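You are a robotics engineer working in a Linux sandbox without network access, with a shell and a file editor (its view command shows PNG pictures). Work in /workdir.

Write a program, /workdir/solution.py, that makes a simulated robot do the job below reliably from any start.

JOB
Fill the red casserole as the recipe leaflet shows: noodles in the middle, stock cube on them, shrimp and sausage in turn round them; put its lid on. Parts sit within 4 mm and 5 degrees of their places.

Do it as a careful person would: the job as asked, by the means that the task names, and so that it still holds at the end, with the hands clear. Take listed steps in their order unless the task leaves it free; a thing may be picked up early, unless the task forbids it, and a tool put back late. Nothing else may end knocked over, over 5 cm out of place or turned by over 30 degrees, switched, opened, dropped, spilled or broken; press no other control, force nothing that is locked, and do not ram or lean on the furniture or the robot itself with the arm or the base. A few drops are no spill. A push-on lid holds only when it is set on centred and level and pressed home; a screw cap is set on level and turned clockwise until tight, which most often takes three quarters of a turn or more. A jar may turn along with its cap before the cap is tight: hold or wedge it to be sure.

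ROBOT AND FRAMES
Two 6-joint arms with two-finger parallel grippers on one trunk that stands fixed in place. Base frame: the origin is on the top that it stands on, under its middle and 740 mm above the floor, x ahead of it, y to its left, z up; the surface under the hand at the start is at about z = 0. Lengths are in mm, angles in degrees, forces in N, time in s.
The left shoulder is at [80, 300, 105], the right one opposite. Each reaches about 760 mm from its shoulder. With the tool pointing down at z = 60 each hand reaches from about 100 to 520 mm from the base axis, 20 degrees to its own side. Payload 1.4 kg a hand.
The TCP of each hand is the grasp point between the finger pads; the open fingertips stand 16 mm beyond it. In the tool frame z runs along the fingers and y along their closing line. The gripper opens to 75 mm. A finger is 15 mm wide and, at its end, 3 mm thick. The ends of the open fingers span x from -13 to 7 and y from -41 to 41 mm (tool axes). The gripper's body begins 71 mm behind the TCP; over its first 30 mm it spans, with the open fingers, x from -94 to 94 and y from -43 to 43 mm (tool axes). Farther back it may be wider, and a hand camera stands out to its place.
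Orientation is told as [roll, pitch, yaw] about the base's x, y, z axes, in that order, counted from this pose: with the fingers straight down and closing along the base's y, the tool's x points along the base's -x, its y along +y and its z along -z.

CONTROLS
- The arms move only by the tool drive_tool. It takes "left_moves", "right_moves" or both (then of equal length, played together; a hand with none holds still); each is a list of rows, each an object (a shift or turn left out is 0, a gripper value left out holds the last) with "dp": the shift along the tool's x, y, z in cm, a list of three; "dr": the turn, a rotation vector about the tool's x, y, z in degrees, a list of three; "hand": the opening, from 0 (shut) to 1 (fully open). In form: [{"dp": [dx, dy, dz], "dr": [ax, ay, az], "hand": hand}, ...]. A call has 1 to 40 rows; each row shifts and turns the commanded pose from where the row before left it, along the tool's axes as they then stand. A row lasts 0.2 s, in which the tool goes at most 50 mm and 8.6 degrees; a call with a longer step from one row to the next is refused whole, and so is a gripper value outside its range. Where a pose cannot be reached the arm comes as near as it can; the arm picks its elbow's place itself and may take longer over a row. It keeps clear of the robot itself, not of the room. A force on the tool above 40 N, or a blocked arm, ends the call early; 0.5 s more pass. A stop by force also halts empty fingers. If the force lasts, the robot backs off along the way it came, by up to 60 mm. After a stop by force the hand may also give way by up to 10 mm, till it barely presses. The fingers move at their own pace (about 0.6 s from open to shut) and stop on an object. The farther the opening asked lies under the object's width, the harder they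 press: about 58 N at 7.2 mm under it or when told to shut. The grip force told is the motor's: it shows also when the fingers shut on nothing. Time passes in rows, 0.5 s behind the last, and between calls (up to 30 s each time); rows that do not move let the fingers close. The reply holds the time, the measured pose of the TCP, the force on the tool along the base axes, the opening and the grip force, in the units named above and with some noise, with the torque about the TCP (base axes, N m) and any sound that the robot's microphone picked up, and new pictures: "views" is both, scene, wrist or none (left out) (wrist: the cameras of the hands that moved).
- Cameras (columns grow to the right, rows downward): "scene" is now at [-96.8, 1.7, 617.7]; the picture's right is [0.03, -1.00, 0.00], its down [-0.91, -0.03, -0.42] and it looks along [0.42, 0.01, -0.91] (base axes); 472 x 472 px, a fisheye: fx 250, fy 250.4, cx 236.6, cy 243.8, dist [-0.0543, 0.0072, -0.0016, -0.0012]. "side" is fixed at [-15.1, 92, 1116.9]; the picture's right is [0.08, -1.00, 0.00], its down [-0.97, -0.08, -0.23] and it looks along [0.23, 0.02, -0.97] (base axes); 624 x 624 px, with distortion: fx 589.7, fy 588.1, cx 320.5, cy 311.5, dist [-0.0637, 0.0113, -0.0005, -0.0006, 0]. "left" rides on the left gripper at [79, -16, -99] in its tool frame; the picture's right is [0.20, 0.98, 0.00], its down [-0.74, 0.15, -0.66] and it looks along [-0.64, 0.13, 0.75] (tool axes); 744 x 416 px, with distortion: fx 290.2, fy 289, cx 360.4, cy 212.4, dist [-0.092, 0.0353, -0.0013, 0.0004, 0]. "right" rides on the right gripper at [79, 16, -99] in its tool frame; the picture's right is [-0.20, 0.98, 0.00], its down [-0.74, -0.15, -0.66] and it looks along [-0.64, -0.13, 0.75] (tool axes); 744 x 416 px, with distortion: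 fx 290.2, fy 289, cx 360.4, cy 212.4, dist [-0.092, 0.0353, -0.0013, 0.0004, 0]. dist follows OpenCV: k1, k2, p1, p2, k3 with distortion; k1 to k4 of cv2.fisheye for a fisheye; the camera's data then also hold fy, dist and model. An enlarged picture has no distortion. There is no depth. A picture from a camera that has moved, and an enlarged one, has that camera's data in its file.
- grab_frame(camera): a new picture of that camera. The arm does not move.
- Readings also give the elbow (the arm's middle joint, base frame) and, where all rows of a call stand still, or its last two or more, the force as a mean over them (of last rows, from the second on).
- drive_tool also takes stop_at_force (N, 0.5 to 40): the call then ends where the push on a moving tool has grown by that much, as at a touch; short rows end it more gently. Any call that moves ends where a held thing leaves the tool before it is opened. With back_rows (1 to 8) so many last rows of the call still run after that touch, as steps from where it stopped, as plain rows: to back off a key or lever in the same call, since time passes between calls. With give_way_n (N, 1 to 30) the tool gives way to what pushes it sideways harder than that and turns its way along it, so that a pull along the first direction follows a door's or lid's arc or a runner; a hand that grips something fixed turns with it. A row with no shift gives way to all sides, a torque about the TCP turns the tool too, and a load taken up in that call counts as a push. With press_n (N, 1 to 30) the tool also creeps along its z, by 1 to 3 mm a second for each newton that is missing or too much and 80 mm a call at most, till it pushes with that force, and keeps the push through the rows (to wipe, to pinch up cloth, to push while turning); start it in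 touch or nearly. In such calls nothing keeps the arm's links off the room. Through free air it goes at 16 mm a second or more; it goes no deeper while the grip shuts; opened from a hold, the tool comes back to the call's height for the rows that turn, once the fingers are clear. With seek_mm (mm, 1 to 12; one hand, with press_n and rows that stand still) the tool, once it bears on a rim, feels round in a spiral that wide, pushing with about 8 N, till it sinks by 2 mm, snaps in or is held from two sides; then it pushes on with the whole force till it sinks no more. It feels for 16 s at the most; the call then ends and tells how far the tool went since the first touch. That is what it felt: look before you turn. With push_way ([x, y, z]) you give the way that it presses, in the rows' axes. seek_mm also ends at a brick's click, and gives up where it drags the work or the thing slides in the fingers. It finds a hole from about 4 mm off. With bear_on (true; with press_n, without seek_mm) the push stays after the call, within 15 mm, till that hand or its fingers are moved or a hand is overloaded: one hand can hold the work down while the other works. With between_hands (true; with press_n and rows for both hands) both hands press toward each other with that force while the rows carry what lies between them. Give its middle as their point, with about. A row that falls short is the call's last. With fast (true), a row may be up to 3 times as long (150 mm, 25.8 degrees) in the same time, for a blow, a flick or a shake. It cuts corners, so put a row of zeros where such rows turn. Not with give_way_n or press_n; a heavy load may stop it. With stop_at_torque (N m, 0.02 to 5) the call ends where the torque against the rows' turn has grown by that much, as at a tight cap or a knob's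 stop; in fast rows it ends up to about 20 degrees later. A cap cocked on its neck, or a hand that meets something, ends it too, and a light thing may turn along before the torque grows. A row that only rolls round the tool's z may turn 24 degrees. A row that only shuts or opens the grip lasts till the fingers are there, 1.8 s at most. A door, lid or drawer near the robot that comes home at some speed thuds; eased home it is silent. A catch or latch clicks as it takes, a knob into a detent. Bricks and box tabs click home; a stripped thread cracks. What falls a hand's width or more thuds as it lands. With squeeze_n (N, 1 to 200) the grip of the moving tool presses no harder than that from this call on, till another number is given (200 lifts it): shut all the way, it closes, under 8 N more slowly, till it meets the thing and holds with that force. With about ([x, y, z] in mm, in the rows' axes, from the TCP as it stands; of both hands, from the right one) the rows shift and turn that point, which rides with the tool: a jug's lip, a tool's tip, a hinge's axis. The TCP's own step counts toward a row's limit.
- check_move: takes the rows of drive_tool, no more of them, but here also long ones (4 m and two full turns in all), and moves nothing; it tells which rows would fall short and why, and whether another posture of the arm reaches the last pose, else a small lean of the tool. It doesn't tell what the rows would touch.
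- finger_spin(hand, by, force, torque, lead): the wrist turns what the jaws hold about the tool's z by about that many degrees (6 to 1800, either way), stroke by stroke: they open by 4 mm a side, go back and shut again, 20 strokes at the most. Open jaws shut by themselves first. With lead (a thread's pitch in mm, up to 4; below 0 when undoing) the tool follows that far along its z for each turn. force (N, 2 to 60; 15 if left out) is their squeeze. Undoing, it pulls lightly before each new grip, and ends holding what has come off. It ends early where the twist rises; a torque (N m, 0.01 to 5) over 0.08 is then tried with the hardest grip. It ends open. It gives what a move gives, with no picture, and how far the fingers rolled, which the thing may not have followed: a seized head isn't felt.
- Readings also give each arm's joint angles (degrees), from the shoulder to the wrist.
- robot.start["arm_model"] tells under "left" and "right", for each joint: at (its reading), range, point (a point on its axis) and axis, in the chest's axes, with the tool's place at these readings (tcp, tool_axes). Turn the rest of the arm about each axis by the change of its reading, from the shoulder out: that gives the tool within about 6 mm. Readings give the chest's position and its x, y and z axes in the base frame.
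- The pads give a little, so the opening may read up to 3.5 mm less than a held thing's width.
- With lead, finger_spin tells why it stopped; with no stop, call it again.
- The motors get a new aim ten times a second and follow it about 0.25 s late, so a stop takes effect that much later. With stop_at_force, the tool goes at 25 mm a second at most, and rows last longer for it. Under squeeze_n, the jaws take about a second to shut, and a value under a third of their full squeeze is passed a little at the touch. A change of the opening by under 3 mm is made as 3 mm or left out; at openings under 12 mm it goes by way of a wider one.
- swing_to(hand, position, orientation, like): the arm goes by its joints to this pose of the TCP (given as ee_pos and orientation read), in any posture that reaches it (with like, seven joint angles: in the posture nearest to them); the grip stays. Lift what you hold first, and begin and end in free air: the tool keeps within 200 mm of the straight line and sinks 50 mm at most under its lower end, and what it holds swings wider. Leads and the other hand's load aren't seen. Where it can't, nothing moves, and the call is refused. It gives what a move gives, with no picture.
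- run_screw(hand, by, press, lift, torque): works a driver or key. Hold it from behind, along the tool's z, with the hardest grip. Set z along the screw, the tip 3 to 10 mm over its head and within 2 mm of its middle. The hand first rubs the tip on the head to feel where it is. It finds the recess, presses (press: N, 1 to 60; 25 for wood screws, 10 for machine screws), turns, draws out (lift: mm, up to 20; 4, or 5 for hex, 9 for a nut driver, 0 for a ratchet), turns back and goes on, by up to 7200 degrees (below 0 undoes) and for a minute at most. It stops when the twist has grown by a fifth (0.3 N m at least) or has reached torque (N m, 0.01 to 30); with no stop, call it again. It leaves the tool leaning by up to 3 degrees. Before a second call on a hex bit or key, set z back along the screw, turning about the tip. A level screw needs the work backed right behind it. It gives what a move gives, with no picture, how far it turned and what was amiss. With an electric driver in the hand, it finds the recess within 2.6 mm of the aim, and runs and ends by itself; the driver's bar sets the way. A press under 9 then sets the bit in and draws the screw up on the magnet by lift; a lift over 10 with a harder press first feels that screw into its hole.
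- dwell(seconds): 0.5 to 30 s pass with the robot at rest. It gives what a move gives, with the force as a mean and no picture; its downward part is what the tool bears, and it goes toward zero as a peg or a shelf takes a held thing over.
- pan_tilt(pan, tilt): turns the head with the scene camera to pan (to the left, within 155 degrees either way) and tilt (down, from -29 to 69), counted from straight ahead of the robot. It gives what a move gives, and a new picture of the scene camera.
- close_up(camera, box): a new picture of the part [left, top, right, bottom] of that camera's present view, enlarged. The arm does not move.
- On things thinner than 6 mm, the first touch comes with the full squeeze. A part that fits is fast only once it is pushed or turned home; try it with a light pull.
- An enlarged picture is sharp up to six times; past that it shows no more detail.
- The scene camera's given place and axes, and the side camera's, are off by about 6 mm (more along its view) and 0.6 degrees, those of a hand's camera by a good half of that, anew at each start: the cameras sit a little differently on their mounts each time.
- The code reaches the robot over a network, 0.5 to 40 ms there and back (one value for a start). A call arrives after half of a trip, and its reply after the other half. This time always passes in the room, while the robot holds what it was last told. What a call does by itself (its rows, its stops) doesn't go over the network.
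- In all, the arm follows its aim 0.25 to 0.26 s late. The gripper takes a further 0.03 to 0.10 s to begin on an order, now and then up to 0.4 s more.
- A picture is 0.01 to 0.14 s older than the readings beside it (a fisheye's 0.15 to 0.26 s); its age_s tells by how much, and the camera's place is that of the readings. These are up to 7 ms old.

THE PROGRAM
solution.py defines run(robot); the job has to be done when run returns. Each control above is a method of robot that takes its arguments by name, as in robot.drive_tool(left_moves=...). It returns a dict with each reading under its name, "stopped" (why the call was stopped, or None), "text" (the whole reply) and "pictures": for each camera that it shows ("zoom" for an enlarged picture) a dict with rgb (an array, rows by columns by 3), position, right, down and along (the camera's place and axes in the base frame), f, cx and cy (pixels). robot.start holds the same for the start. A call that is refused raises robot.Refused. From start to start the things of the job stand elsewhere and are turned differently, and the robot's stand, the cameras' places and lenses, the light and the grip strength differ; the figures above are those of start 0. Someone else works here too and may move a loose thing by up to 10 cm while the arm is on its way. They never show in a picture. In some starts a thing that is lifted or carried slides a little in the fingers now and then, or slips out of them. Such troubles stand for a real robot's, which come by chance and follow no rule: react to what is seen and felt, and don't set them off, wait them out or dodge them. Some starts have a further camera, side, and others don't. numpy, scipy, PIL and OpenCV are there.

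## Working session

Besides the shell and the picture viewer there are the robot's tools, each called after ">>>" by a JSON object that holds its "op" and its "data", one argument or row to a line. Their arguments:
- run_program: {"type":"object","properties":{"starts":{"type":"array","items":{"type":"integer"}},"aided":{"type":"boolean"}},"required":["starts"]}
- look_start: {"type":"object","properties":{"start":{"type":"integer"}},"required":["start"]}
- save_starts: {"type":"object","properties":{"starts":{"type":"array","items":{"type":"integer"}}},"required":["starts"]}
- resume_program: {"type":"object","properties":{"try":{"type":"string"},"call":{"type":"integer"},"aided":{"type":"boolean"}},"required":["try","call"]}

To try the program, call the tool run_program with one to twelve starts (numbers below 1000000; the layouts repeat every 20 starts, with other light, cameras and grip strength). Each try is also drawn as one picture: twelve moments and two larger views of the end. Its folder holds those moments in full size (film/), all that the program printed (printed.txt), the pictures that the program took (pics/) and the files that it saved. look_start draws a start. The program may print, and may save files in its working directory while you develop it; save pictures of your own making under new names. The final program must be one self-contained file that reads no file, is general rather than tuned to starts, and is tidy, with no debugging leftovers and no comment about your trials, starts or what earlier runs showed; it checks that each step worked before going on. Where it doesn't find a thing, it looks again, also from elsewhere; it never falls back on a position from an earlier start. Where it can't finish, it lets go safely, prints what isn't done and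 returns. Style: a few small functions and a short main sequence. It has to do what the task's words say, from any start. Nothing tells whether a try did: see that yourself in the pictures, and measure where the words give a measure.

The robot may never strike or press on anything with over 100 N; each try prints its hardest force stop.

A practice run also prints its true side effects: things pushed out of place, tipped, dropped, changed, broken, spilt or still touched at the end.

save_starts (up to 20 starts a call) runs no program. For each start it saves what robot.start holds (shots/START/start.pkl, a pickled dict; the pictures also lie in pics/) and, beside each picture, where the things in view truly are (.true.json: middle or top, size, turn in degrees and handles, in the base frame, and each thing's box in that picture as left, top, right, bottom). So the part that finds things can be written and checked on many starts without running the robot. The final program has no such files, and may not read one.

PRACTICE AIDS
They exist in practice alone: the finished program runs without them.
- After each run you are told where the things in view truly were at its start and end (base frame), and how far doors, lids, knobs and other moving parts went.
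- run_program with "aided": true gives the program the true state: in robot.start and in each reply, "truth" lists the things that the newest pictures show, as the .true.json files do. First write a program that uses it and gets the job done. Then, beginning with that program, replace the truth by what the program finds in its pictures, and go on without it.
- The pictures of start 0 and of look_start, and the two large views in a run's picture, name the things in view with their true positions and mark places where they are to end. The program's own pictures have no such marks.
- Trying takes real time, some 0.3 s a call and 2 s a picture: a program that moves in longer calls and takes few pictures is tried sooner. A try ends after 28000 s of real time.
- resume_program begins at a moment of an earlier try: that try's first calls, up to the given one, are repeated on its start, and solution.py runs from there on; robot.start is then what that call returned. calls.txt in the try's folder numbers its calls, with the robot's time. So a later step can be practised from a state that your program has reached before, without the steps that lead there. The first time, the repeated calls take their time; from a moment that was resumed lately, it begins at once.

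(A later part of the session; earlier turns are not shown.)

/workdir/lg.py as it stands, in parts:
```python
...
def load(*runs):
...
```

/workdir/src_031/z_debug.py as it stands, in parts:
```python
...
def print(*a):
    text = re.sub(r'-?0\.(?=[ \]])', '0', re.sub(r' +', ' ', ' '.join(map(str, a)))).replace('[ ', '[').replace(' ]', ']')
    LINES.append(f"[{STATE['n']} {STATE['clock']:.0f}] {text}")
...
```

```bash
cd /workdir && cat src/f_plan.py
```

```text
# ---------------------------------------------------------------- planning

TRAVEL_Z = 125.0
HOVER = 28.0
TAKING_GAP, LEAVING_GAP, PUSHING_GAP = 5.5, 3.5, 4.5     # between a finger and the thing
TOUCHING = 70     # the cost of a grasp at which the hand has no room left
STAND = [Solid(shift(), (45, 45, 700), 45)] + [
    Solid(shift(60, y, z), half, rounding) for y in (300, -300)
    for z, half, rounding in ((0, (42, 112, 52), 12), (25, (55, 55, 25), 55), (95, (74, 74, 42), 74),
                              (175, (60, 60, 45), 60))]


def hand_points(arm, opening):
    """Points on the gripper in the tool's axes, and the room that each is given for what is not known exactly."""
    points = list(grid((-94, -60, -26, 7), (-43, 0, 43), (-66, -100))) + [(40, 0, -95)]
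    points += list(apply(arm.mount, grid((-11, 11), (-11, 11), (0, -22))))
    points += list(np.vstack([circle(32, z, 8) for z in (-135, -180)]) - [44, 0, 0])
    for side, rise in product((1, -1), (*range(0, 43, 3), 50, 58, 66, 74)):
        outer = opening / 2 + np.interp(rise, (0, 28, 75), (3, 5.5, 23))
        back = np.interp(rise, (0, 53, 71), (-6, -52, -94))
        points += [(x, side * outer, 16 - rise) for x in np.linspace(back, 7, 1 if rise % 2 else 3)]
    points = np.array(points)
    return points, np.interp(-points[:, 2], (0, 55, 66), (0, 1, 6))


def casserole_distance(pot, points):
    local = apply(inv(pot), points)
    z = np.minimum(local[..., 2], RIM_Z)
    radius = norm(local[..., :2], axis=-1)
    beside = np.maximum(np.interp(z, (FLOOR_Z, RIM_Z), (101, 106.5)) - radius, radius - 113)
    return np.where(local[..., 2] > RIM_Z, np.hypot(np.maximum(beside, 0), local[..., 2] - z), beside)


def room_to(solids, poses, hand, margin):
    points = apply(poses, hand)
    room = np.full(points.shape[:-2], 20.)
    for solid in solids:
        near = (solid.distance(poses[..., :3, 3]) < 230) & (points[..., 2].min(-1) < solid.corners()[:, 2].max() + 20)
        if near.any():
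            room[near] = np.minimum(room[near], (solid.distance(points[near]) - margin).min(-1))
    return room


def clearance(arm, scene, poses, opening, without=None):
    """The least room round the hand at each pose. The robot's body is known roughly, so lack of room counts less."""
    hand, margin = hand_points(arm, opening)
    points = apply(poses, hand)
    as_read = np.nan_to_num(forward(arm.origin, inverse(arm.shoulder, poses) - arm.flaws[2]))
    to_body = room_to(STAND, as_read, hand, 0)
    solids = scene.fixtures() + [thing.solid for thing in scene.things if thing is not without]
    wrist = apply(poses, [[-44, 0, -166]])[..., 0, :2] - arm.shoulder[:2, 3]
    return np.min([(np.minimum(casserole_distance(scene.pot, points), points[..., 2] + 4) - margin).min(-1),
                   room_to(solids, poses, hand, margin), np.maximum(to_body, (to_body + 16) / 3),
                   norm(wrist, axis=-1) - 105], axis=0)


def raised(poses, height):
    """The poses drawn back upward within the plane of the fingers."""
    closing = poses[..., :3, 1]
    way = [0, 0, 1] - closing * closing[..., 2:]
    return shift(*np.moveaxis(way / way[..., 2:] * np.asarray(height)[..., None], -1, 0)) @ poses


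def within_reach(arm, poses):
    """Tips the tool outward about its grasp point wherever the arm cannot hold it as asked."""
    poses = poses.copy()
    for _ in range(25):
        short = arm.spare(inverse(arm.shoulder, poses)) < 0
        if not short.any():
            break
        x, y, z = poses[short][:, :3, 3].T
        pivot = shift(x, y, z) @ turn('z', np.degrees(np.arctan2(y - arm.origin[1, 3], x - arm.origin[0, 3])))
        poses[short] = pivot @ turn('y', -2) @ inv(pivot) @ poses[short]
    return poses


def way_up(arm, poses, heights):
    """The poses at some heights above the given ones, giving the shoulders more room the higher they are."""
    poses = np.array([raised(poses, height) for height in heights])
    x, y, z = np.moveaxis(poses[..., :3, 3], -1, 0)
    x, y = x - 60, y - np.copysign(300, y)
    stretch = np.maximum(np.interp(z, (52, 105), (80, 175)) / np.hypot(x, y) - 1, 0)
    return within_reach(arm, shift(x * stretch, y * stretch) @ poses)


def column(arm, pose, top=TRAVEL_Z):
    """The joint angles on the way up from a pose."""
    return inverse(arm.shoulder, way_up(arm, pose, np.linspace(0, max(top - pose[2, 3], 0), 9)))


def travel(arm, scene, goal, step=40):
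    """Goes over everything to the given joint angles, drawn in or stretched out where the way is not free."""
    def drawn_in(joints):
        return np.r_[joints[0], -10, 85, np.clip(joints[1:4].sum() - 75, 40, 84), joints[4:]]

    def stretched(joints):
        return inverse(arm.shoulder, within_reach(arm, shift(x=[60]) @ forward(arm.shoulder, joints)))[0]

    def route(corners):
        path = np.vstack([np.linspace(a, b, 8)[1:] for a, b in zip(corners, corners[1:])])
        poses = forward(arm.shoulder, path)
        poses[:, 2, 3] = np.maximum(poses[:, 2, 3], min(TRAVEL_Z, poses[-1, 2, 3], arm.pose[2, 3]))
        poses = within_reach(arm, poses)
        path = inverse(arm.shoulder, poses)
        room = clearance(arm, scene, poses[:-1], arm.opening).min() if arm.spare(path).min() > -3 else -99
        return min(room, 15), path

    start = arm.joints
    ways = ([], [drawn_in(start)], [drawn_in(goal)], [drawn_in(start), drawn_in(goal)],
            [stretched(start), stretched(goal)])
    room, path = max((route([start, *way, goal]) for way in ways), key=lambda option: option[0])
    if room < 0:
        raise Trouble(f'the {arm.name} arm has no free way')
    arm.follow(path, step)


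def rise(arm, top=TRAVEL_Z):
    for _ in range(3):
        try:
            if arm.pose[2, 3] < top - 8:
                arm.follow(column(arm, arm.pose, top)[1:], 14)
            return
        except Hindered:
            arm.back_away()


def park(arm, scene):
    if np.abs(arm.joints - arm.parked).max() > 9:
        rise(arm)
        travel(arm, scene, arm.parked)


@dataclass(eq=False)
class Grasp:
    pose: np.ndarray     # of the tool in the thing's axes
    width: float
    cost: float = 0
    least: float = 0     # the opening below which the fingers hold it badly or not at all


@cache
def grasps(kind, rough=False):
    """Ways to hold a thing: the fingers close across it and are tipped about the closing line."""
    options = []
    yaws = kind.grip_yaws + kind.rough_yaws * rough
    leans = (0, -8, 8) if kind is SAUSAGE else (0,)
    for yaw, tilt, lean in product(yaws, (0, -12, 12, -20, 20, -28, 28, -34, -41, -47), leans):
        points = apply(turn('z', -yaw), np.vstack(kind.pieces))
        low, high = points[:, 1].min(), points[:, 1].max()
        width = min(high - low, 75 - 2 * TAKING_GAP)
        middle = (points[points[:, 1] < low + .7].mean(0) + points[points[:, 1] > high - .7].mean(0)) / 2
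        hand = turn('x', lean) @ turn('y', 180 + tilt) @ shift(x=4 * np.sin(np.radians(tilt)))
        foot = apply(hand, grid((-6, 7), (-width / 2 - 4, width / 2 + 4), (16,)))[:, 2].min()
        back = (kind.tip_gap - kind.half[2] - foot) / hand[2, 2]
        pose = turn('z', yaw) @ shift(.7 * middle[0], (low + high) / 2) @ hand @ shift(z=back)
        cost = (tilt / 20) ** 2 + abs(lean) * .7 + abs((yaw + 45) % 90 - 45) / 5
        if yaw in kind.grip_yaws:
            options.append(Grasp(pose, width, cost, width - 5.5))
        else:
            options.append(Grasp(pose, width, cost + 8, 2 * min(kind.half[:2]) - 7))
    return options


def setbacks(arm, scene, tools):
    """Further costs for tool poses near those at which a hand has failed."""
    costs = 0
    for other, failed in scene.failures:
        near = norm((tools - failed)[..., :3, 3], axis=-1) < 25
        parallel = (tools[..., :3, :3] * failed[:3, :3]).sum((-2, -1)) > 2.85
        costs = costs + near * (3 + (other is arm) * (8 + 25 * parallel))
    return costs


def grasp_costs(arm, scene, frames, options, gap, thing):
    """How awkward each grasp is at each of the thing's frames, with the fingers `gap` off its sides."""
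    poses = frames[:, None] @ np.array([grasp.pose for grasp in options])
    level_up_to = 60 if thing and thing.kind is KNOB else HOVER / 2
    spare = np.minimum(*(arm.spare(inverse(arm.shoulder, raised(poses, height))) for height in (0, level_up_to)))
    costs = np.full(spare.shape, np.inf)
    for width in {round(grasp.width) for grasp in options}:
        live = (spare > 1) & (poses[..., 2, 2] < -.6) & [round(grasp.width) == width for grasp in options]
        if live.any():
            ladder = way_up(arm, poses[live], (0, HOVER, 60, 95))
            room = clearance(arm, scene, ladder, width + 2 * gap, thing)
            free = (arm.spare(inverse(arm.shoulder, ladder)).min(0) >= 0) & (room[1:].min(0) > 0) & (room[0] > -9)
            costs[live] = np.where(free, 40 * np.exp(-room.min(0) / 2.5) + 6 * np.exp(-spare[live] / 4), np.inf)
    return costs + (slant(poses @ DOWN) / 40) ** 2 + setbacks(arm, scene, poses)


def has_room(arm, scene, frame, grasp, gap, thing=None):
    """Whether the fingers fit round a thing; less room will do where other tries have failed."""
    cost = grasp_costs(arm, scene, frame[None], [grasp], gap, thing).min()
    return cost < TOUCHING + 2 * setbacks(arm, scene, frame @ grasp.pose)


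def overhead(arm, scene, point, wide=None):
    """The cost of the posture that shows a point most nearly from above, and that posture.

    A wide view is taken from a given distance; only a near one may have the point toward the picture's edge.
    """
    distances, bearings = ((wide,), (25,)) if wide else ((230, 260, 300), (25, 15, 8))
    oblique, spin, distance, bearing = grid(range(-30, 50, 5), range(-90, 91, 30), distances, bearings).T
    swing = np.degrees(np.arctan2(point[1] - arm.origin[1, 3], point[0] - arm.origin[0, 3]))
    sight = shift(*point) @ turn('z', swing) @ turn('y', 180 - oblique) @ turn('z', spin) @ shift(z=-distance)
    poses = sight @ turn('y', bearing) @ turn('x', 7 * arm.side) @ shift(*-arm.lens[:3, 3])
    joints = inverse(arm.shoulder, poses)
    good = (arm.spare(joints) > 2) & (poses[:, 2, 3] > TRAVEL_Z - 15)
    good[good] = clearance(arm, scene, poses[good], 75) > 12
    costs = np.where(good, np.abs(oblique) + distance / 20 + np.abs(spin) / 15 - bearing / 2 + 12, np.inf)
    return costs.min(), joints[costs.argmin()]


@dataclass(eq=False)
class Move:
    cost: float
    thing: Thing
    arm: Arm
    frame: np.ndarray    # the thing's pose, turned as the grasp takes it
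    grasp: Grasp
    goal: np.ndarray     # where that frame is to be set down

    @property
    def tool(self):
        return self.frame @ self.grasp.pose

    @property
    def opening(self):
        return self.grasp.width + 2 * TAKING_GAP

    @cached_property
    def allowed(self):
        return self.arm.allowed(column(self.arm, self.tool)[::-1], self.opening)


@dataclass(eq=False)
class Load:
    thing: Thing
    hold: np.ndarray     # its pose in the tool's axes
    width: float
    origin: np.ndarray   # where it was taken from


def possible_moves(arm, scene, thing, goals, onward=0, rough=False):
    """The least awkward ways for an arm to take a thing to one of some goals, each of which has a further cost."""
    options, frames = grasps(thing.kind, rough), thing.pose @ alike(thing.kind)
    taking = grasp_costs(arm, scene, frames, options, TAKING_GAP, thing) + [grasp.cost for grasp in options]
    order = taking.min(0).argsort()[:np.clip(np.isfinite(taking.min(0)).sum(), 1, 60)]
    options, taking = [options[number] for number in order], taking[:, order]
    leaving = grasp_costs(arm, scene, goals, options, LEAVING_GAP, thing) + np.reshape(onward, (-1, 1))
    costs = taking + leaving.min(0) + overhead(arm, scene, thing.middle)[0] / 8 + 10 * (1 - thing.quality)
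    return [Move(costs[way, number], thing, arm, frames[way], options[number], goals[leaving[:, number].argmin()])
            for way, number in zip(*np.unravel_index(costs.argsort(None)[:90], costs.shape))
            if costs[way, number] < np.inf]


def free_spots(scene, thing, count=6):
    """Roomy and little used places on the board or the table, within easy reach, as poses of their ground."""
    points = grid(range(150, 460, 15), np.arange(-130, 330, 15) + scene.board[1, 3], (10,))
    solids = STAND + scene.walls + [other.solid for other in scene.things if other is not thing]
    solids += [Solid(pose, (radius, radius, 99), radius) for pose, radius in ((scene.pot, 140), (scene.lid, 120))]
    room = np.min([solid.distance(points) for solid in solids], axis=0) - max(thing.kind.half)
    off_edge = np.abs(scene.beyond_board(points)) - max(thing.kind.half)
    worth = np.minimum(room, 35) + 3 * np.minimum(off_edge - 8, 0) - norm(points[:, :2] - [290, -20], axis=1) / 12
    worth -= 20 * sum(norm(points - stop, axis=1) < 40 for stop in scene.stops) ** 2
    spots = []
    for _ in range(count):
        best = points[np.where(room > 8, worth, worth - 999).argmax()]
        spots.append(shift(*best[:2], scene.ground(best, thing.kind)))
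        worth = worth - 999 * (norm(points - best, axis=1) < 60)
    return np.array(spots)


def resting(kind, spots, tipped=0):
    """The poses, by spot and in twelve turns, of a thing that is tipped about its y and just touches the ground."""
    lowest = apply(turn('y', tipped), np.vstack(kind.pieces))[:, 2].min() if tipped else -kind.half[2]
    return spots[:, None] @ turn('z', np.arange(0, 360, 30)) @ shift(z=-lowest) @ turn('y', tipped)


def detours(arms, movers, scene, thing, goals):
    """Moves to a free spot, from which the thing is easier to take on; a fallen thing is stood up there if it can be."""
    kind, spots = thing.kind, free_spots(scene, thing)
    options, frames = grasps(kind.family), resting(kind.family, spots).reshape(-1, 4, 4)
    onward = np.min([(grasp_costs(arm, scene, frames, options, TAKING_GAP, thing)
                      + grasp_costs(arm, scene, goals, options, LEAVING_GAP, thing).min(0)).min(1)
                     for arm in arms], axis=0).reshape(len(spots), -1, 12 // np.gcd(12, kind.family.turns))
    onward = np.broadcast_to(onward.min((1, 2) if kind.upright else 1, keepdims=True), onward.shape).ravel()
    ways = ((-64, 15), (64, 15), (-56, 30), (56, 30), (0, 70)) if kind.upright else ((0, 15),)
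    stops = np.vstack([resting(kind, spots, tipped).reshape(-1, 4, 4) for tipped, _ in ways])
    costs = np.concatenate([onward + cost for _, cost in ways])
    return [move for arm in movers for move in possible_moves(arm, scene, thing, stops, costs, rough=True)]


def choose_move(arms, movers, scene, things, goals):
    """The best move of one of the things by one of the movers: straight to a goal if that is easy, else a detour."""
    def best(limit):
        return next((move for move in sorted(moves, key=lambda move: move.cost)
                     if move.cost < limit and move.allowed), None)

    moves = [move for thing, arm in product(things, movers) if not thing.kind.upright
             for move in possible_moves(arm, scene, thing, goals)]
    if not best(45) and things[0].kind is not KNOB:
        moves += [move for thing in things for move in detours(arms, movers, scene, thing, goals)]
    if not best(np.inf):
        raise Trouble(f'the {things[0].kind.name} is out of reach')
    return best(np.inf)
```

```bash
cd /workdir && cat src/g_scene.py src/i_main.py src/z_debug.py
```

```text
# ---------------------------------------------------------------- the survey by the head's camera

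PLAN = np.stack(np.meshgrid(np.arange(-100, 900, 2.), np.arange(-750, 850, 2.), 0, indexing='ij'), -1)[:, :, 0]
BOARD = (150, 100, 4.5)
CASSEROLE = lathe((108, 0), (115, RIM_Z))


def from_above(view, image, z):
    return np.nan_to_num(view.sample(image, PLAN + [0, 0, z]))


def paleness(view):
    """0 on the wooden table, 1 on what is white, grey or black."""
    blue = view.logs @ np.float32([0, -1, 1])
    table = view.sample(blue, PLAN[20:140:4, 200:600:4])
    return np.clip((blue - np.nanpercentile(table, 30)) / .1 - .4, 0, 1)


def locate(*looks, yaws=(0,)):
    """The pose at which some plan views best show their patterns of 1 and -1."""
    offsets = np.arange(-190, 191, 2)
    local = grid(offsets, offsets, [0]).reshape(len(offsets), -1, 3)
    options = []
    for yaw in yaws:
        scores = 1
        for plan, pattern in looks:
            template = np.float32(pattern(apply(turn('z', -yaw), local)))
            template /= np.where(template > 0, (template > 0).sum(), (template < 0).sum())
            scores *= cv2.filter2D(plan, -1, template, borderType=cv2.BORDER_CONSTANT).clip(0)
        _, score, _, (column, row) = cv2.minMaxLoc(scores)
        options.append((score, shift(*PLAN[row, column]) @ turn('z', yaw)))
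    return max(options, key=lambda option: option[0])[1]


def ring(radius, width):
    def pattern(points):
        inward = radius - norm(points, axis=-1)
        return 1. * (np.abs(inward) < width / 2) - ((inward > width) & (inward < width + 20))
    return pattern


def dot(points):
    radius = norm(points, axis=-1)
    return 1. * (radius < 13) - ((radius > 24) & (radius < 50))


def slab(points):
    distance = Solid(shift(), BOARD[:2] + (99,)).distance(points)
    return 1. * ((distance < 0) & (distance > -25)) - ((distance > 0) & (distance < 14))


def find_casserole(look):
    """The casserole's pose from its red rim and its handles."""
    wide = look()
    pot = locate((from_above(wide, np.clip(wide.warmth / .2, 0, 1), RIM_Z), ring(RIM_RADIUS, 6)))
    view = look(apply(pot, circle(160, RIM_Z)))
    spins = turn('z', np.arange(-180, 0, 2))
    darkness = np.nanmean(view.sample(handle_image(view), apply(pot @ spins, handle_marks()[0])), axis=1)
    pot, marks = fit_casserole(view, pot @ spins[np.nanargmax(darkness)], 10, [10, 10, 6, .4, .4, 4])
    if marks.shape[1] < 60:
        raise Trouble('the casserole is not in sight')
    return pot


def table_end(pale, columns, beyond):
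    """The first x beyond a given one at which the bare table gives way to something pale in many columns."""
    x = PLAN[:, 0, 0]
    rise = cv2.filter2D(pale, -1, np.repeat([[-1.], [1.]], 7, axis=0)).clip(0)[:, columns].mean(1) * (x > beyond)
    first = np.argmax(rise > .6 * rise.max())
    return x[first + rise[first:first + 8].argmax()]


def find_leaflets(view, pot, board):
    """The leaning leaflets and the wall that shows between them, and the wall's x."""
    pale, x, y = from_above(view, paleness(view), 0), PLAN[:, 0, 0], PLAN[0, :, 1]
    foot = table_end(pale, np.abs(y - pot[1, 3]) < 200, pot[0, 3] + 60)
    paper = (pale > .5) & (from_above(view, np.abs(view.warmth) < .05, 0) > .5)
    gap = (paper[(x > foot + 8) & (x < foot + 24)].mean(0) < .4) & (np.abs(y - board[1, 3]) < 190)
    gap = cv2.morphologyEx(np.uint8(gap), cv2.MORPH_OPEN, np.ones((25, 1))).ravel() > 0
    if not gap.any():
        return [leaning(foot, -900, 900)], foot
    wall = table_end(pale, np.abs(y - np.median(y[gap])) < 40, foot + 60)
    return [leaning(foot, y[gap].max(), 900), leaning(foot, -900, y[gap].min()),
            Solid(shift(wall + 50), (50, 900, 400))], wall


def leaning(foot, right, left):
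    return Solid(shift(foot, (right + left) / 2) @ turn('y', 27.5) @ shift(60, 0, 153), (60, (left - right) / 2, 153))


class Scene:
    """Where everything is. Heights count from what the casserole stands on."""

    def __init__(self, robot):
        self.robot = robot
        self.head = camera_pose(robot.pan_tilt(pan=0, tilt=55)['pictures']['scene'])
        self.correction, self.things = np.eye(4), []
        self.failures = []       # the arms and tool poses with which something could not be taken or set down
        self.stops = []          # where things were set down on their way
        self.vantage = None      # the arm that last looked into the casserole, from how far, and its correction
        seen = find_casserole(self.look)
        self.correction = shift(z=-seen[2, 3])
        self.pot = levelled(self.correction @ seen)
        self.walls, self.depth = find_leaflets(self.find_board_and_lid(), self.pot, self.board)
        unsurveyed = self.board[1, 3] - 500, self.lid[1, 3] + 350
        self.walls += [Solid(shift(500, y), (370, 200, height)) for y, height in zip(unsurveyed, (170, 100))]

    def look(self, points=None):
        picture = close_up(self.robot, 'scene', self.correction @ self.head, points)
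        return View(picture, self.correction @ camera_pose(picture))

    def find_board_and_lid(self):
        """Notes where they are, and gives the view in which they were found."""
        view = self.look(grid((60, 680), self.pot[1, 3] + [-480, 480], (0,)))
        pale, dark = paleness(view), np.clip(-view.contrast([1, 0, 0]) / .6 - .3, 0, 1)
        self.board = locate((from_above(view, pale * (dark < .15), 9), slab), yaws=range(-12, 13, 2))
        self.lid = locate((from_above(view, np.maximum(pale, np.minimum(2 * dark, 1)), 12), ring(LID_RADIUS - 5, 9)),
                          (from_above(view, dark, KNOB_Z), dot))
        return view

    def inside(self, point):
        return norm(point[:2] - self.pot[:2, 3]) < RIM_RADIUS

    def contents(self):
        return [thing for thing in self.things if self.inside(thing.middle)]

    def astray(self, thing):
        """How far a thing is from the nearest place for its kind, as a share of what the job allows."""
        places = dict(RECIPE).get(thing.kind.family, [])
        return min((misfit(thing, self.pot @ place) for place in places), default=np.inf)

    def ground(self, point, kind):
        """The height of what a thing at this point stands on."""
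        if kind is KNOB:
            return KNOB_Z - KNOB.half[2] + SEAT_Z * (norm(point[:2] - self.pot[:2, 3]) < 2 * RIM_RADIUS - 30)
        if self.inside(point):
            below = [thing.solid.distance([[*point[:2], thing.middle[2]]]) < 3
                     for thing in self.contents() if thing.kind is NOODLES and kind is not NOODLES]
            return FLOOR_Z + 2 * NOODLES.half[2] * any(below)
        return BOARD[2] * np.less(self.beyond_board(point), (0, .7 * min(kind.half[:2]))).sum()

    def beyond_board(self, points):
        return Solid(self.board, BOARD[:2] + (999,)).distance(np.atleast_2d(points)).squeeze()

    def may_tip(self, thing):
        """Whether a thing lies across the board's edge."""
        return -7 < self.beyond_board(thing.middle) < max(thing.kind.half) + 5

    def unhidden(self, view, thing):
        """The view without the parts in which other things or the casserole's wall may hide a thing."""
        blocks = [shape for other in self.things for shape in other.shapes(1.5)
                  if other is not thing and other.middle[2] + other.kind.half[2] > thing.middle[2]]
        if not self.inside(thing.middle):
            blocks.append(apply(self.pot, CASSEROLE))
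        elif not self.inside(view.pose[:3, 3]) and thing.middle[2] < RIM_Z:
            view.clear &= view.silhouette([apply(self.pot, circle(RIM_RADIUS - 5, RIM_Z))])
        view.clear &= ~view.silhouette(blocks)
        return view

    def fixtures(self):
        """What the hand keeps clear of, besides the loose things and the casserole's wall."""
        handles = [Solid(self.pot @ shift(0, y, HANDLE_Z), (37, 21, 8), 10) for y in (131, -131)]
        return self.walls + handles + [Solid(self.board, BOARD[:2] + (5,)),
                                       Solid(self.lid, (LID_RADIUS, LID_RADIUS, 32), LID_RADIUS)]

    def new_things(self, view, known):
        """The things on the table that a view shows whole, besides those known."""
        hidden = [wall.corners() for wall in self.walls] + [apply(self.pot, CASSEROLE)]
        hidden += [shape for thing in known for shape in thing.shapes(2)]
        found = find_things(view, view.clear & ~view.silhouette(hidden), self.ground)
        return [thing for thing in found if view.shows(np.vstack(thing.shapes(8))).all()]

    def scan(self, y, known):
        """Adds the things on a strip of the table to those known."""
        for near in (60, (self.depth - 20) / 2):
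            view = self.look(grid((near, near + (self.depth + 20) / 2), (y - 190, y + 190), (15,)))
            known = known + self.new_things(view, known)
        return known

    def follow_casserole(self):
        """Notes where the casserole is now; tells whether it has been moved."""
        pot = levelled(find_casserole(self.look))
        pot = min(pot @ turn('z', [0, 180]), key=lambda pose: difference(pose, self.pot)[1]) @ shift(z=-pot[2, 3])
        if np.less(difference(pot, self.pot), (3, 2)).all():
            return False
        for thing in self.contents():
            thing.pose = pot @ inv(self.pot) @ thing.pose
        self.pot = pot
        return True

    def recall(self, seen):
        """The thing that the head sees: a known one, with what the hands have learnt of it, or else a new one."""
        for thing in self.things:
            if thing.sighting and thing.sighting.kind.family is seen.kind.family:
                mistaken = thing.kind.family is not seen.kind.family
                if norm((thing.sighting.middle - seen.middle)[:2]) < (15 if mistaken else 2.5):
                    return thing
        return replace(seen, sighting=seen)

    def survey(self):
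        """Finds the things on the table anew, and keeps those that only the hands have seen."""
        contents = self.contents()
        self.follow_casserole()
        self.find_board_and_lid()
        seen = []
        for y in self.board[1, 3] + np.array([-45, 250, 530, -200]):
            seen = self.scan(y, seen)
            found = [*map(self.recall, seen), *contents]
            families = [thing.kind.family for thing in found]
            if all(families.count(kind) >= len(places) for kind, places in RECIPE):
                break
        self.things = found + [thing for thing in self.things
                               if not thing.sighting and thing.quality > .5 and not beside(thing, found)]

    def take_in(self, view):
        """Adds what a hand's view shows on the table, and puts right what the head has mistaken."""
        for seen in self.new_things(view, []):
            thing = beside(seen, self.things)
            if not thing and seen.quality > .5:
                self.things.append(seen)
            elif thing and thing.kind.family is not seen.kind.family and seen.quality > min(thing.quality + .1, .8):
                thing.kind, thing.pose, thing.quality = seen.kind, seen.pose, seen.quality


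def beside(thing, others):
    """The one of the others that is about where a thing is, if any."""
    near = [other for other in others if other.solid.distance([[*thing.middle[:2], other.middle[2]]]) < 4]
    return min(near, key=lambda other: norm(other.middle - thing.middle), default=None)


# ---------------------------------------------------------------- the job

def open_step(scene, limits):
    """The first kind in the recipe that is not yet in place, the numbers of its open places and its spare things."""
    for kind, places in RECIPE:
        spare, numbers = [thing for thing in scene.things if thing.kind.family is kind], []
        for number, place in enumerate(scene.pot @ places):
            good = [thing for thing in spare if misfit(thing, place) < limits[kind, number]]
            if good:
                spare.remove(good[0])
                limits[kind, number] = max(limits[kind, number], .8)
            else:
                numbers.append(number)
        if numbers:
            return kind, numbers, spare
    return None


def bring(arms, scene, things, places):
    """Moves one of the things to one of the places; a second noodle block is set down a finger's width off."""
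    kind = things[0].kind.family
    if kind is NOODLES and any(other.kind is NOODLES and other not in things for other in scene.contents()):
        places = shift(*(places[:, :2, 3] - scene.pot[:2, 3]).T / 2) @ places
    return transfer(arms, scene, things, np.vstack(places[:, None] @ alike(kind)))


def fill_one(arms, scene, limits, kind, numbers, spare):
    """Fetches the next thing, or puts right one that lies wrongly; each such try asks a little less of it."""
    places = dict(zip(numbers, scene.pot @ dict(RECIPE)[kind][numbers]))
    strays = [thing for thing in spare if scene.inside(thing.middle)]
    if not strays:
        move = bring(arms, scene, spare or search(arms, scene, kind), np.array([*places.values()]))
        if scene.inside(move.goal[:3, 3]):
            inspect(arms, scene)
        return
    thing, number = min(product(strays, numbers), key=lambda pair: misfit(pair[0], places[pair[1]]))
    limits[kind, number] += .04
    try:
        if kind is NOODLES and misfit(thing, places[number]) < 5:
            push_home(arms, scene)
        else:
            bring(arms, scene, [thing], places[number][None])
    except Trouble:
        limits[kind, number] += .08
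        raise
    inspect(arms, scene)


def fill(arms, scene):
    limits = {(kind, number): .62 for kind, places in RECIPE for number in range(len(places))}
    troubles, unsure = 0, False
    for _ in range(80):
        try:
            clear_away(arms, scene)
            scene.survey()
            if unsure:
                inspect(arms, scene, unsure)
                clear_away(arms, scene)
            unsure, step = False, open_step(scene, limits)
            print(' '.join(f'{t.kind.name[:2]}{scene.astray(t):.2f}' for t in scene.contents()))  # DEBUG
            if not step:
                return
            fill_one(arms, scene, limits, *step)
        except Trouble as trouble:
            print('Looking again:', trouble)
            troubles, unsure = troubles + 1, True
            if troubles > 24:
                raise
    raise Trouble('the parts did not all come to their places')


def not_in_place(scene):
    """The names of the parts that were last measured outside what the job allows, or are missing."""
    return [kind.name for kind, places in RECIPE for place in scene.pot @ places
            if not any(thing.kind is kind and misfit(thing, place) <= 1 for thing in scene.contents())]


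def knob_on_casserole(scene, seat):
    """The lid's knob as it is seen from where the filling was measured, or None if it is not over the casserole."""
    arm, distance, correction = scene.vantage
    view = look_down(arm, scene, scene.pot[:3, 3], 125, distance)
    view.pose = correction @ view.pose
    knob = Thing(*recognise([view], guesses(view, KNOB, seat[:3, 3], 60, scene.ground)))
    view = arm.look(around(knob.middle, 28))
    view.pose = correction @ view.pose
    return knob if refit(view, knob, 4) else None


def put_lid_on(arms, scene):
    for attempt in range(8):
        try:
            clear_away(arms, scene)
            seat = scene.pot @ shift(z=SEAT_Z + KNOB_Z)
            knob = knob_on_casserole(scene, seat) if attempt else None
            print(' lid', knob and ((knob.pose - seat)[:3, 3], knob.quality))  # DEBUG
            if knob and norm((knob.pose - seat)[:2, 3]) < 2 + .15 * attempt:
                return
            clear_away(arms, scene)
            if not knob:
                scene.survey()
                knob, seat = Thing(KNOB, scene.lid @ shift(z=KNOB_Z)), scene.pot @ shift(z=SEAT_Z + KNOB_Z)
            scene.things = [thing for thing in scene.things if thing.kind is not KNOB]
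            transfer(arms, scene, [knob], seat @ shift(z=-1.5) @ alike(KNOB))
        except Trouble as trouble:
            print('Looking again:', trouble)
    raise Trouble('the lid is not seated')


def calibrated(arms, scene):
    """The arms that could be calibrated, each in a time in which the casserole stood still."""
    ready = []
    for arm, _ in product(arms, range(3)):
        if arm not in ready:
            try:
                calibrate(arm, scene)
                ready.append(arm)
            except Trouble as trouble:
                print('Looking again:', trouble)
            clear_away(arms, scene)
            if scene.follow_casserole() and arm in ready:
                ready.remove(arm)
            if arm not in ready:
                arm.flaws = FLAWS.copy()
    if not ready:
        raise Trouble('no arm could be calibrated')
    return ready


def run(robot):
    arms, scene = [Arm(robot, 'left'), Arm(robot, 'right')], None
    try:
        for arm in arms:
            arm.follow([arm.parked * [0, 1, 1, 1, 1, 1], arm.parked])
        scene = Scene(robot)
        ready = calibrated(arms, scene)
        fill(ready, scene)
        put_lid_on(ready, scene)
        print('The casserole is filled and its lid is on.')
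    except (Trouble, robot.Refused) as trouble:
        print(f'Not done, and the lid is not on: {trouble}.')
    if scene:
        clear_away(arms, scene)
        if not_in_place(scene):
            print('Not done, since these are not in their places:', ', '.join(not_in_place(scene)))


# ---------------------------------------------------------------- DEBUG harness
import builtins, pickle, sys, time, traceback
np.set_printoptions(precision=1, suppress=True, linewidth=200)
CALLS, NOTES, LOG, LINES = [], [], [], []
STATE = dict(n=0, clock=0, scene=None, truth=None, now=None, pot=None)
NAMES = {'shrimp': 'boiled shrimp', 'sausage': 'smoked sausage chunk', 'noodle block': 'half noodle block', 'stock cube': 'stock cube', 'lid': 'casserole lid'}
def TRUE(kind, pose):
    """True pose of the nearest such thing relative to a believed one: dx dy dz dyaw tilt."""
    found = [t for t in STATE['now'] or [] if t['name'] == NAMES.get(kind.name)]
    if not found or STATE['pot'] is None: return '-'
    pot = shift(*STATE['pot']['centre'][:2]) @ turn('z', STATE['pot']['yaw'])
    mine = STATE['scene'].pot
    frame = mine @ inv(min(pot @ turn('z', [0, 180]), key=lambda p: difference(p, mine)[1]))
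    poses = [(frame @ shift(*t['centre']) @ turn('z', t['yaw']) @ shift(z=23 * (kind is KNOB)), t['tilt']) for t in found]
    true, tilt = min(poses, key=lambda p: norm((p[0] - pose)[:3, 3]))
    period = 360 / kind.turns
    yaw = 0 if kind.turns > 4 else (heading(true) - heading(pose) + period / 2) % period - period / 2
    return '<%.1f %.1f %.1f %.0f t%d>' % (*(true - pose)[:3, 3], yaw, tilt)
def NOTE(tag, **more):
    NOTES.append(dict(n=STATE['n'], tag=tag, **more))
def print(*a):
    text = re.sub(r'-?0\.(?=[ \]])', '0', re.sub(r' +', ' ', ' '.join(map(str, a)))).replace('[ ', '[').replace(' ]', ']')
    LINES.append(f"[{STATE['n']} {STATE['clock']:.0f}] {text}")
class Spy:
    def __init__(s, robot): s.r = robot; s.start = robot.start; s.Refused = robot.Refused
    def __getattr__(s, name):
        def f(**k):
            STATE['n'] += 1
            r = getattr(s.r, name)(**k)
            STATE['clock'] = r.get('clock', STATE['clock'])
            if name == 'close_up': STATE['truth'] = r.get('truth')
            if r.get('truth') is not None: STATE['now'] = r['truth']
            for t in r.get('truth') or []:
                if t['name'] == 'red casserole': STATE['pot'] = t
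            CALLS.append((STATE['n'], name, STATE['clock'], r.get('truth'), {x: r.get(x) for x in ('left_opening', 'right_opening', 'left_force', 'right_force', 'left_joint angles', 'right_joint angles')}))
            return r
        return f
def _log(view, **more):
    sc = STATE['scene']; names = [f.name for f in traceback.extract_stack()[-6:-2]]
    kd = lambda k: (k.name, bool(k.upright))
    LOG.append(dict(n=STATE['n'], by=names, pose=view.pose, focal=view.focal, centre=view.centre, truth=STATE['truth'], pot=getattr(sc, 'pot', None),
                    board=getattr(sc, 'board', None), lid=getattr(sc, 'lid', None), things=[(kd(t.kind), t.pose) for t in sc.things], **more))
    return view
_look, _slook, _run = Arm.look, Scene.look, run
def look(self, points=None):
    v = _look(self, points)
    return _log(v, arm=self.name, tool=self.pose, opening=self.opening, at=None if points is None else points.mean(0), motors=self.motors, flaws=self.flaws.copy(), mount=self.mount,
                load=self.load and ((self.load.thing.kind.name, bool(self.load.thing.kind.upright)), self.load.hold))
def slook(self, points=None):
    STATE['scene'] = self
    return _log(_slook(self, points), arm=None)
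Arm.look, Scene.look = look, slook
def run(robot):
    try:
        _run(Spy(robot))
    except Exception:
        builtins.print(traceback.format_exc()[-700:])
        print(traceback.format_exc())
    open('dbg.txt', 'w').write('\n'.join(LINES) + '\n')
    builtins.print('cpu', round(time.process_time()), 'again', sum('Looking again' in l for l in LINES), [l for l in LINES if 'done' in l or 'filled' in l][-1:])
    pickle.dump(LOG, open('log.pkl', 'wb')); pickle.dump((CALLS, NOTES), open('calls.pkl', 'wb'))
```

```bash
cd /workdir && cat src/h_moves.py
```

```text
# ---------------------------------------------------------------- looking with the hands

def around(point, radius):
    return point + grid((-radius, radius), (-radius, radius), (-radius / 3, radius / 3))


def look_down(arm, scene, point, radius, wide=None):
    cost, joints = overhead(arm, scene, point, wide)
    if cost == np.inf:
        raise Trouble(f'the {arm.name} hand has no view from above')
    rise(arm)
    if arm.opening < 70:
        arm.grip(75)
    travel(arm, scene, joints)
    return arm.look(around(point, radius))


def best_placed(arms, scene, point):
    """The arm with the best view of a point from high above; the other one is parked."""
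    chosen = min(arms, key=lambda arm: overhead(arm, scene, point, 330)[0])
    for arm in arms:
        if arm is not chosen:
            park(arm, scene)
    return chosen


def casserole_in(view, scene):
    """The casserole's pose in a hand's view, which has to be about where it is believed to be."""
    pot, marks = fit_casserole(view, scene.pot, 12, [5, 5, 2, .3, .3, 1.5])
    print('  ring', untwist(inv(scene.pot) @ pot).round(1), marks.shape[1])  # DEBUG
    if marks.shape[1] < 20 or np.greater(difference(pot, scene.pot), (6, 3)).any():
        raise Trouble('the casserole is not where it was')
    return pot


def refit(view, thing, reach):
    """Corrects the pose of a thing that lies level; tells whether it is there."""
    pose, quality = fit_thing([view], thing.kind, thing.pose, [4, 4, .4, .3, .3, 8], reach)
    if quality > .5:
        thing.pose, thing.quality = pose, quality
    return quality > .5


def others_inside(view, scene, known):
    """The things in the casserole that a view shows well enough, besides those known."""
    free = view.silhouette([apply(scene.pot, circle(RIM_RADIUS - 6, RIM_Z))]) & view.clear
    for thing in known:
        free &= ~view.silhouette(thing.shapes(2)) | ((view.warmth > 0) & (thing.kind is NOODLES))
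    return [thing for thing in find_things(view, free, scene.ground)
            if view.shows(np.vstack(thing.shapes())).mean() > .4]


def inspect(arms, scene, unsure=False):
    """Looks into the casserole, from a second height if need be, and measures each thing in it."""
    middle, expected = scene.pot[:3, 3], scene.contents()
    trusted = [thing for thing in expected if not unsure or scene.astray(thing) < 5]
    arm = best_placed(arms, scene, middle)
    for distance in (330, 290):
        view = look_down(arm, scene, middle, 125, distance)
        correction = scene.pot @ inv(casserole_in(view, scene))
        view.pose = correction @ view.pose
        found = [thing for thing in trusted if refit(view, thing, 7)]
        if len(found) < len(expected) or unsure:
            found += others_inside(view, scene, found)
        if len(found) >= len(expected):
            break
    scene.things = [thing for thing in scene.things if thing not in expected] + found
    scene.vantage = arm, distance, correction
    for thing in found:
        view = arm.look(around(thing.middle, max(thing.kind.half) + 8))
        view.pose = correction @ view.pose
        refit(scene.unhidden(view, thing), thing, 4)
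        out = (thing.middle - middle)[:2]
        thing.pose = shift(*out / norm(out) * thing.kind.sheen * (norm(out) > 65)) @ thing.pose
    print('  insp', *[f'{t.kind.name[:2]}{t.quality:.1f}{TRUE(t.kind, t.pose)}' for t in found if t.quality < .6 or t is found[-1]])  # DEBUG


def search(arms, scene, kind):
    """Looks with the hands for things that the head does not see: all round the casserole and over the board."""
    spots = [*apply(scene.pot, circle(165, 15, 6)), *apply(scene.board, grid((0, -120, 150, 280), (0, -120), (15,)))]
    doubtful = [thing.middle for thing in scene.things if thing.sighting and thing.quality < .7]
    for spot in doubtful + spots:
        arm = best_placed(arms, scene, spot)
        if overhead(arm, scene, spot, 330)[0] < np.inf:
            scene.take_in(look_down(arm, scene, spot, 130, 330))
        found = [thing for thing in scene.things if thing.kind.family is kind and not scene.inside(thing.middle)]
        if found:
            park(arm, scene)
            return found
    raise Trouble(f'no {kind.name} is to be seen')


def confirm(scene, thing, quality):
    """Gives up on a thing that does not fit what a hand sees."""
    if quality < .4:
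        name = thing.kind.name
        if not scene.inside(thing.middle):
            thing.kind, thing.quality = OTHER, .3
        raise Trouble(f'the {name} is not where it was')


def size_up(arm, scene, thing):
    """Looks down on a thing, and corrects its pose and those of its neighbours."""
    view = look_down(arm, scene, thing.middle, max(thing.kind.half) + 40)
    family, before = thing.kind.family, thing.middle
    neighbours = [other for other in scene.things
                  if other is not thing and norm(other.middle - before) < 100 and not scene.inside(other.middle)]
    scene.take_in(view)
    if thing.kind.family is not family:
        raise Trouble(f'what looked like a {family.name} is something else')
    starts = [(thing.kind, thing.pose)] + guesses(view, family, before, 16, scene.ground)
    kind, pose, quality = recognise([view], starts)
    print('  size', kind.name, (pose[:3, 3] - before).round(1), round(quality, 2))  # DEBUG
    confirm(scene, thing, quality)
    thing.kind, thing.pose, thing.quality = kind, pose, quality
    for other in neighbours:
        guess = shift(*(thing.middle - before)[:2]) @ other.pose
        pose, quality = fit_thing([view], other.kind, guess, [6, 6, .5, .2, .2, 10], 9)
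        if quality > .5:
            other.pose = pose
    return view


# ---------------------------------------------------------------- handling

def hover(arm, scene, tool, opening):
    """Brings the hand, opened as far as given, to just above a tool pose."""
    path = column(arm, raised(tool, HOVER))
    rise(arm)
    travel(arm, scene, path[-1])
    arm.grip(opening)
    arm.follow(path[-2::-1], 14)
    with suppress(Hindered, Blocked):
        arm.settle(raised(tool, HOVER), 2)


def descend(arm, scene, tool, slack, pause=3):
    """Goes down to a tool pose, taking aim anew on the way; it has to end within a slack sideways and upward."""
    with suppress(Hindered, Blocked):
        for height, within in ((HOVER / 2, 3), (pause, 2 if pause < 5 else 1)):
            if arm.pose[2, 3] > tool[2, 3] + height + 4:
                arm.line(raised(tool, height + 2))
            arm.settle(raised(tool, height), within)
        arm.settle(tool, 1)
    lack = shortfall(tool, arm.pose)
    if norm(lack[:3]) > 3: print('  LACK', lack.round(1), arm.upthrust)  # DEBUG
    if np.greater((norm(lack[:2]), abs(lack[2])), slack).any():
        scene.failures.append((arm, tool))
        raise Trouble(f'the {arm.name} hand does not get down')


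def align(top, near, thing):
    """Shifts a view from above, and a thing seen in it, to agree with a near view, which tells the hand's own error."""
    miss = fit_thing([near], thing.kind, thing.pose, [8, 8, 8, .2, .2, 3], 11)[0][:3, 3] - thing.middle
    sight = thing.middle - near.pose[:3, 3]
    across = np.cross(sight, thing.middle - top.pose[:3, 3])
    across, upward = (way / norm(way) for way in (across, np.cross(sight, across)))
    slip = shift(*across * np.clip(across @ miss, -10, 10) + upward * np.clip(upward @ miss, -3, 3))
    top.pose, thing.pose = slip @ top.pose, slip @ thing.pose


def measure(scene, thing, top, near):
    """Corrects the kind and pose of a thing by a view from above and one from near by."""
    views = [scene.unhidden(view, thing) for view in (top, near)]
    align(*views, thing)
    others = [guess for guess in guesses(top, thing.kind.family, thing.middle, 5, scene.ground)
              if guess[0] is not thing.kind and thing.quality < .9]
    kind, pose, quality = recognise(views, [(thing.kind, thing.pose)] + others, .08 if scene.may_tip(thing) else .22)
    print('  meas', kind.name[:3], bool(kind.upright) * 'L', 'tilt', slant(pose).round(), 'q', round(quality, 2), TRUE(kind, pose))  # DEBUG
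    confirm(scene, thing, quality)
    thing.kind, thing.pose = kind, pose


def reach_for(arms, scene, move, goals):
    """Brings the hand over a thing, measures it from two sides and plans anew until the plan holds."""
    arm, thing = move.arm, move.thing
    top = size_up(arm, scene, thing)
    for _ in range(4):
        move, planned = choose_move(arms, [arm], scene, [thing], goals), thing.kind
        if not has_room(arm, scene, move.frame, move.grasp, TAKING_GAP, thing):
            break
        hover(arm, scene, move.tool, move.opening)
        measure(scene, thing, top, arm.look(around(thing.middle, max(planned.half) + 16)))
        frame = nearest_alike(thing.kind, thing.pose, move.frame)
        print('  hover', untwist(inv(move.frame) @ frame).round(1), 'cost', round(move.cost), 'tool', slant(move.tool @ DOWN).round())  # DEBUG
        if planned.turns > 4 and slant(frame) < 5:
            frame = shift(*(frame - move.frame)[:3, 3]) @ move.frame
        as_planned = thing.kind is planned and np.less(difference(frame, move.frame), (8, 8)).all()
        if as_planned and has_room(arm, scene, frame, move.grasp, TAKING_GAP, thing):
            return replace(move, frame=frame)
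    raise Trouble(f'the fingers have no room beside the {thing.kind.name}')


def take(scene, move):
    """Grips the thing below the hand and checks the grip."""
    arm, thing, grasp = move.arm, move.thing, move.grasp
    descend(arm, scene, move.tool, (4, thing.kind.half[2] / 2 + 1))
    NOTE('take', arm=arm.name, kind=thing.kind.name, tool=arm.pose, plan=move.tool, frame=move.frame, pot=scene.pot); before = TRUE(thing.kind, move.frame)  # DEBUG
    arm.grip(0, squeeze_n=thing.kind.squeeze)
    print('  grip', round(arm.opening, 1), 'of', round(grasp.width, 1), 'left', untwist(inv(move.tool) @ arm.pose).round(1), before, TRUE(thing.kind, move.frame))  # DEBUG
    if not grasp.least < arm.opening < grasp.width + 3:
        arm.grip(move.opening)
        raise Trouble(f'the fingers missed the {thing.kind.name}')
    hold = inv(arm.pose) @ move.frame
    hold[1, 3] = inv(grasp.pose)[1, 3]
    arm.load = Load(thing, hold, arm.opening, move.frame)
    scene.things = [other for other in scene.things if other is not thing]


def check_load(arm, view):
    """Notes whether the load has slid in the fingers; a small change is put down to the picture."""
    load = arm.load
    if arm.opening < load.width - 9:
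        raise Trouble(f'the {load.thing.kind.name} has slipped out')
    pose, quality = fit_thing([view], load.thing.kind, arm.pose @ load.hold, [4, 4, 3, 5, 5, 5], 9)
    print('  held', untwist(inv(load.hold) @ inv(arm.pose) @ pose).round(1), round(quality, 2), round(arm.opening, 1), TRUE(load.thing.kind, arm.pose @ load.hold))  # DEBUG
    if quality > .7 and np.greater(difference(pose, arm.pose @ load.hold), (8, 14)).any():
        print('  SLID')  # DEBUG
        load.hold = inv(arm.pose) @ pose


def set_down(arm, scene, goal, error):
    """Carries the load to a pose, allowing for the error with which the arm meets it, and lets go of it there."""
    load, kind = arm.load, arm.load.thing.kind
    top, aim = TRAVEL_Z + 40 * (kind is KNOB), about(goal, error)
    rise(arm, top)
    travel(arm, scene, column(arm, aim @ inv(load.hold), top)[-1], 25)
    view = arm.look()
    check_load(arm, view)
    if scene.inside(goal[:3, 3]):
        casserole_in(view, scene)
    tool = aim @ inv(load.hold)
    if not has_room(arm, scene, goal, Grasp(inv(load.hold), load.width), 0):
        scene.failures.append((arm, tool))
        raise Trouble(f'the {kind.name} sits too badly in the fingers')
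    arm.follow(column(arm, raised(tool, HOVER * .6), top)[-2::-1], 12)
    descend(arm, scene, tool, *(((6, 12), 11) if kind is KNOB else ((6, 5.5), 3)))
    NOTE('down', arm=arm.name, kind=kind.name, tool=arm.pose, plan=tool, frame=goal, pot=scene.pot); text = untwist(inv(aim) @ arm.pose @ load.hold).round(1), 'error', untwist(error)[[0, 1, 5]].round(1), TRUE(kind, goal)  # DEBUG
    let_go(arm)
    print('  down', *text, TRUE(kind, goal))  # DEBUG
    if scene.inside(goal[:3, 3]):
        scene.things.append(Thing(kind, goal))
    else:
        scene.stops.append(goal[:3, 3])


def let_go(arm):
    arm.load = None
    with suppress(Hindered):
        arm.grip(min(arm.opening + 2 * LEAVING_GAP + 1, 75))
    with suppress(Hindered):
        arm.edge(raised(arm.pose, HOVER / 2), 5)
    rise(arm)


def put_aside(arm, scene):
    """Sets the load down on a free spot, or else where it was taken from."""
    load = arm.load
    goals = np.array([load.origin])
    if load.thing.kind is not KNOB:
        goals = np.vstack([resting(load.thing.kind, free_spots(scene, load.thing)).reshape(-1, 4, 4), goals])
    costs = grasp_costs(arm, scene, goals, [Grasp(inv(load.hold), load.width)], LEAVING_GAP, None)
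    tool = shift(z=1) @ (goals[costs.argmin()] if costs.min() < TOUCHING else load.origin) @ inv(load.hold)
    top = TRAVEL_Z + 40 * (load.thing.kind is KNOB)
    path = column(arm, tool, top)
    rise(arm, top)
    travel(arm, scene, path[-1], 25)
    arm.follow(path[-2::-1], 10)
    let_go(arm)


def clear_away(arms, scene):
    """Frees the hands, whatever they were doing, and parks them."""
    for arm, _ in product(arms, range(3)):
        try:
            if arm.load and arm.opening > 8:
                put_aside(arm, scene)
            arm.load = None
            park(arm, scene)
        except Trouble as trouble:
            print('While clearing away:', trouble)
            with suppress(Trouble):
                arm.back_away()


def carry(scene, move, known):
    """Does a move. A thing in the casserole is known better than the arm meets it, so it moves by what it lacks."""
    take(scene, move)
    known, error = nearest_alike(move.thing.kind, known, move.frame), np.eye(4)
    if scene.inside(known[:3, 3]) and np.less(difference(known, move.frame), (8, 9)).all():
        error = shift(*(move.frame - known)[:2, 3]) @ turn('z', heading(move.frame @ inv(known)))
    set_down(move.arm, scene, move.goal, error)


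def transfer(arms, scene, things, goals):
    """Takes one of the things to one of the goals, or nearer to that. The arms are parked at first."""
    move = None
    try:
        move = choose_move(arms, arms, scene, things, goals)
        print(' move', move.thing.kind.name, move.thing.middle.round(), move.arm.name, round(move.cost), '->', move.goal[:3, 3].round(), slant(move.goal).round())  # DEBUG
        known = move.thing.pose
        move = reach_for(arms, scene, move, goals)
        carry(scene, move, known)
        return move
    except Trouble:
        if move:
            scene.failures.append((move.arm, move.tool))
        else:     # what is known of the table may be wrong, so it is all looked at anew
            scene.things = scene.contents()
        raise


def pushes(thing, place):
    """Ways to push a noodle block toward a place: the gain, the frame where it is met, the length, the block's move."""
    pose = nearest_alike(NOODLES, thing.pose, place)
    for yaw, along in [*product((90, -90), (0, -18, 18, -32, 32)), *product((0, 180), (0, -12, 12))]:
        face = turn('z', yaw)
        offset = inv(place @ face) @ pose @ face
        lever = along - np.clip(along, -7, 7)
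        effect = -np.array([750, np.degrees(lever)]) / (750 + lever ** 2)     # mm and degrees for each mm pushed
        error, yields = np.array([offset[1, 3], heading(offset)]) / TOLERANCE, effect / TOLERANCE
        length = -error @ yields / (yields @ yields)
        if length > 1:
            touch = shift(*(pose @ face @ shift(along, NOODLES.half[yaw % 180 == 0]) - place)[:3, 3]) @ place @ face
            moved = about(pose, shift(*touch[:3, 1] * effect[0] * length) @ turn('z', effect[1] * length))
            yield -length * error @ yields - abs(along) / 500, touch, length, moved


def push_home(arms, scene):
    """Pushes a noodle block with the shut fingers where that helps most."""
    places = scene.pot @ dict(RECIPE)[NOODLES]
    options = [(*push, thing) for thing in scene.contents() if thing.kind is NOODLES
               for push in pushes(thing, min(places, key=lambda place: misfit(thing, place)))]
    for gain, touch, length, moved, thing in sorted(options, key=lambda option: -option[0]):
        frames = touch @ shift(y=FINGER_BACK + PUSHING_GAP) @ alike(BLADE)
        costs = np.array([grasp_costs(arm, scene, frames, grasps(BLADE), 0, None) for arm in arms])
        if costs.min() < TOUCHING:
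            which, way, tilt = np.unravel_index(costs.argmin(), costs.shape)
            arm, start, inward = arms[which], frames[way] @ grasps(BLADE)[tilt].pose, -touch[:3, 1]
            lack = 0
            if thing.pushed and thing.pushed[0] @ inward > .9:
                lack = np.clip((thing.pushed[1] - thing.middle) @ inward, 0, 2.5)
            length += lack
            print(' push', round(lack, 1), arm.name, (inv(thing.pose) @ touch)[:2, 3].round(), round(length, 1), round(gain, 2), costs.min().round(), TRUE(NOODLES, moved))  # DEBUG
            hover(arm, scene, start, 0)
            descend(arm, scene, start, (4, 5))
            if length > 5:
                arm.line(shift(*inward * (PUSHING_GAP + length - 5)) @ start, 4)
            arm.nudge(start[:3, 3] + inward * (PUSHING_GAP + length), inward)
            thing.pose, thing.pushed = moved, (inward, moved[:3, 3] + lack * inward)
            arm.edge(shift(*-inward * 4) @ arm.pose, 3)
            arm.edge(raised(arm.pose, HOVER / 2), 5)
            rise(arm)
            print('  pushed', TRUE(NOODLES, moved))  # DEBUG
            return
    raise Trouble('the fingers have no room beside the noodles')
```

```bash
cd /workdir && ls shots | tr '\n' ' '; ls shots/20 shots/20/pics 2>/dev/null | head -30; python3 - <<'E'
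import json,glob
for s in range(20,40):
    fs=sorted(glob.glob(f'shots/{s}/pics/*scene*.true.json'))
    if not fs: continue
    T=json.load(open(fs[0]))
    T=T if isinstance(T,list) else T.get('things',T)
    b=[t for t in T if 'board' in t['name']]
    for t in T:
        if t.get('tilt',0)>8 and 'leaflet' not in t['name']:
            print(s,t['name'],t['centre'],t['yaw'],t['tilt'],'| board',b[0]['centre'] if b else None,b[0]['yaw'] if b else None)
print(T[0])
E
```

```text
0 1 10 11 12 13 14 15 16 17 18 19 2 3 4 5 6 7 8 9 Traceback (most recent call last):
  File "<stdin>", line 11, in <module>
NameError: name 'T' is not defined
```

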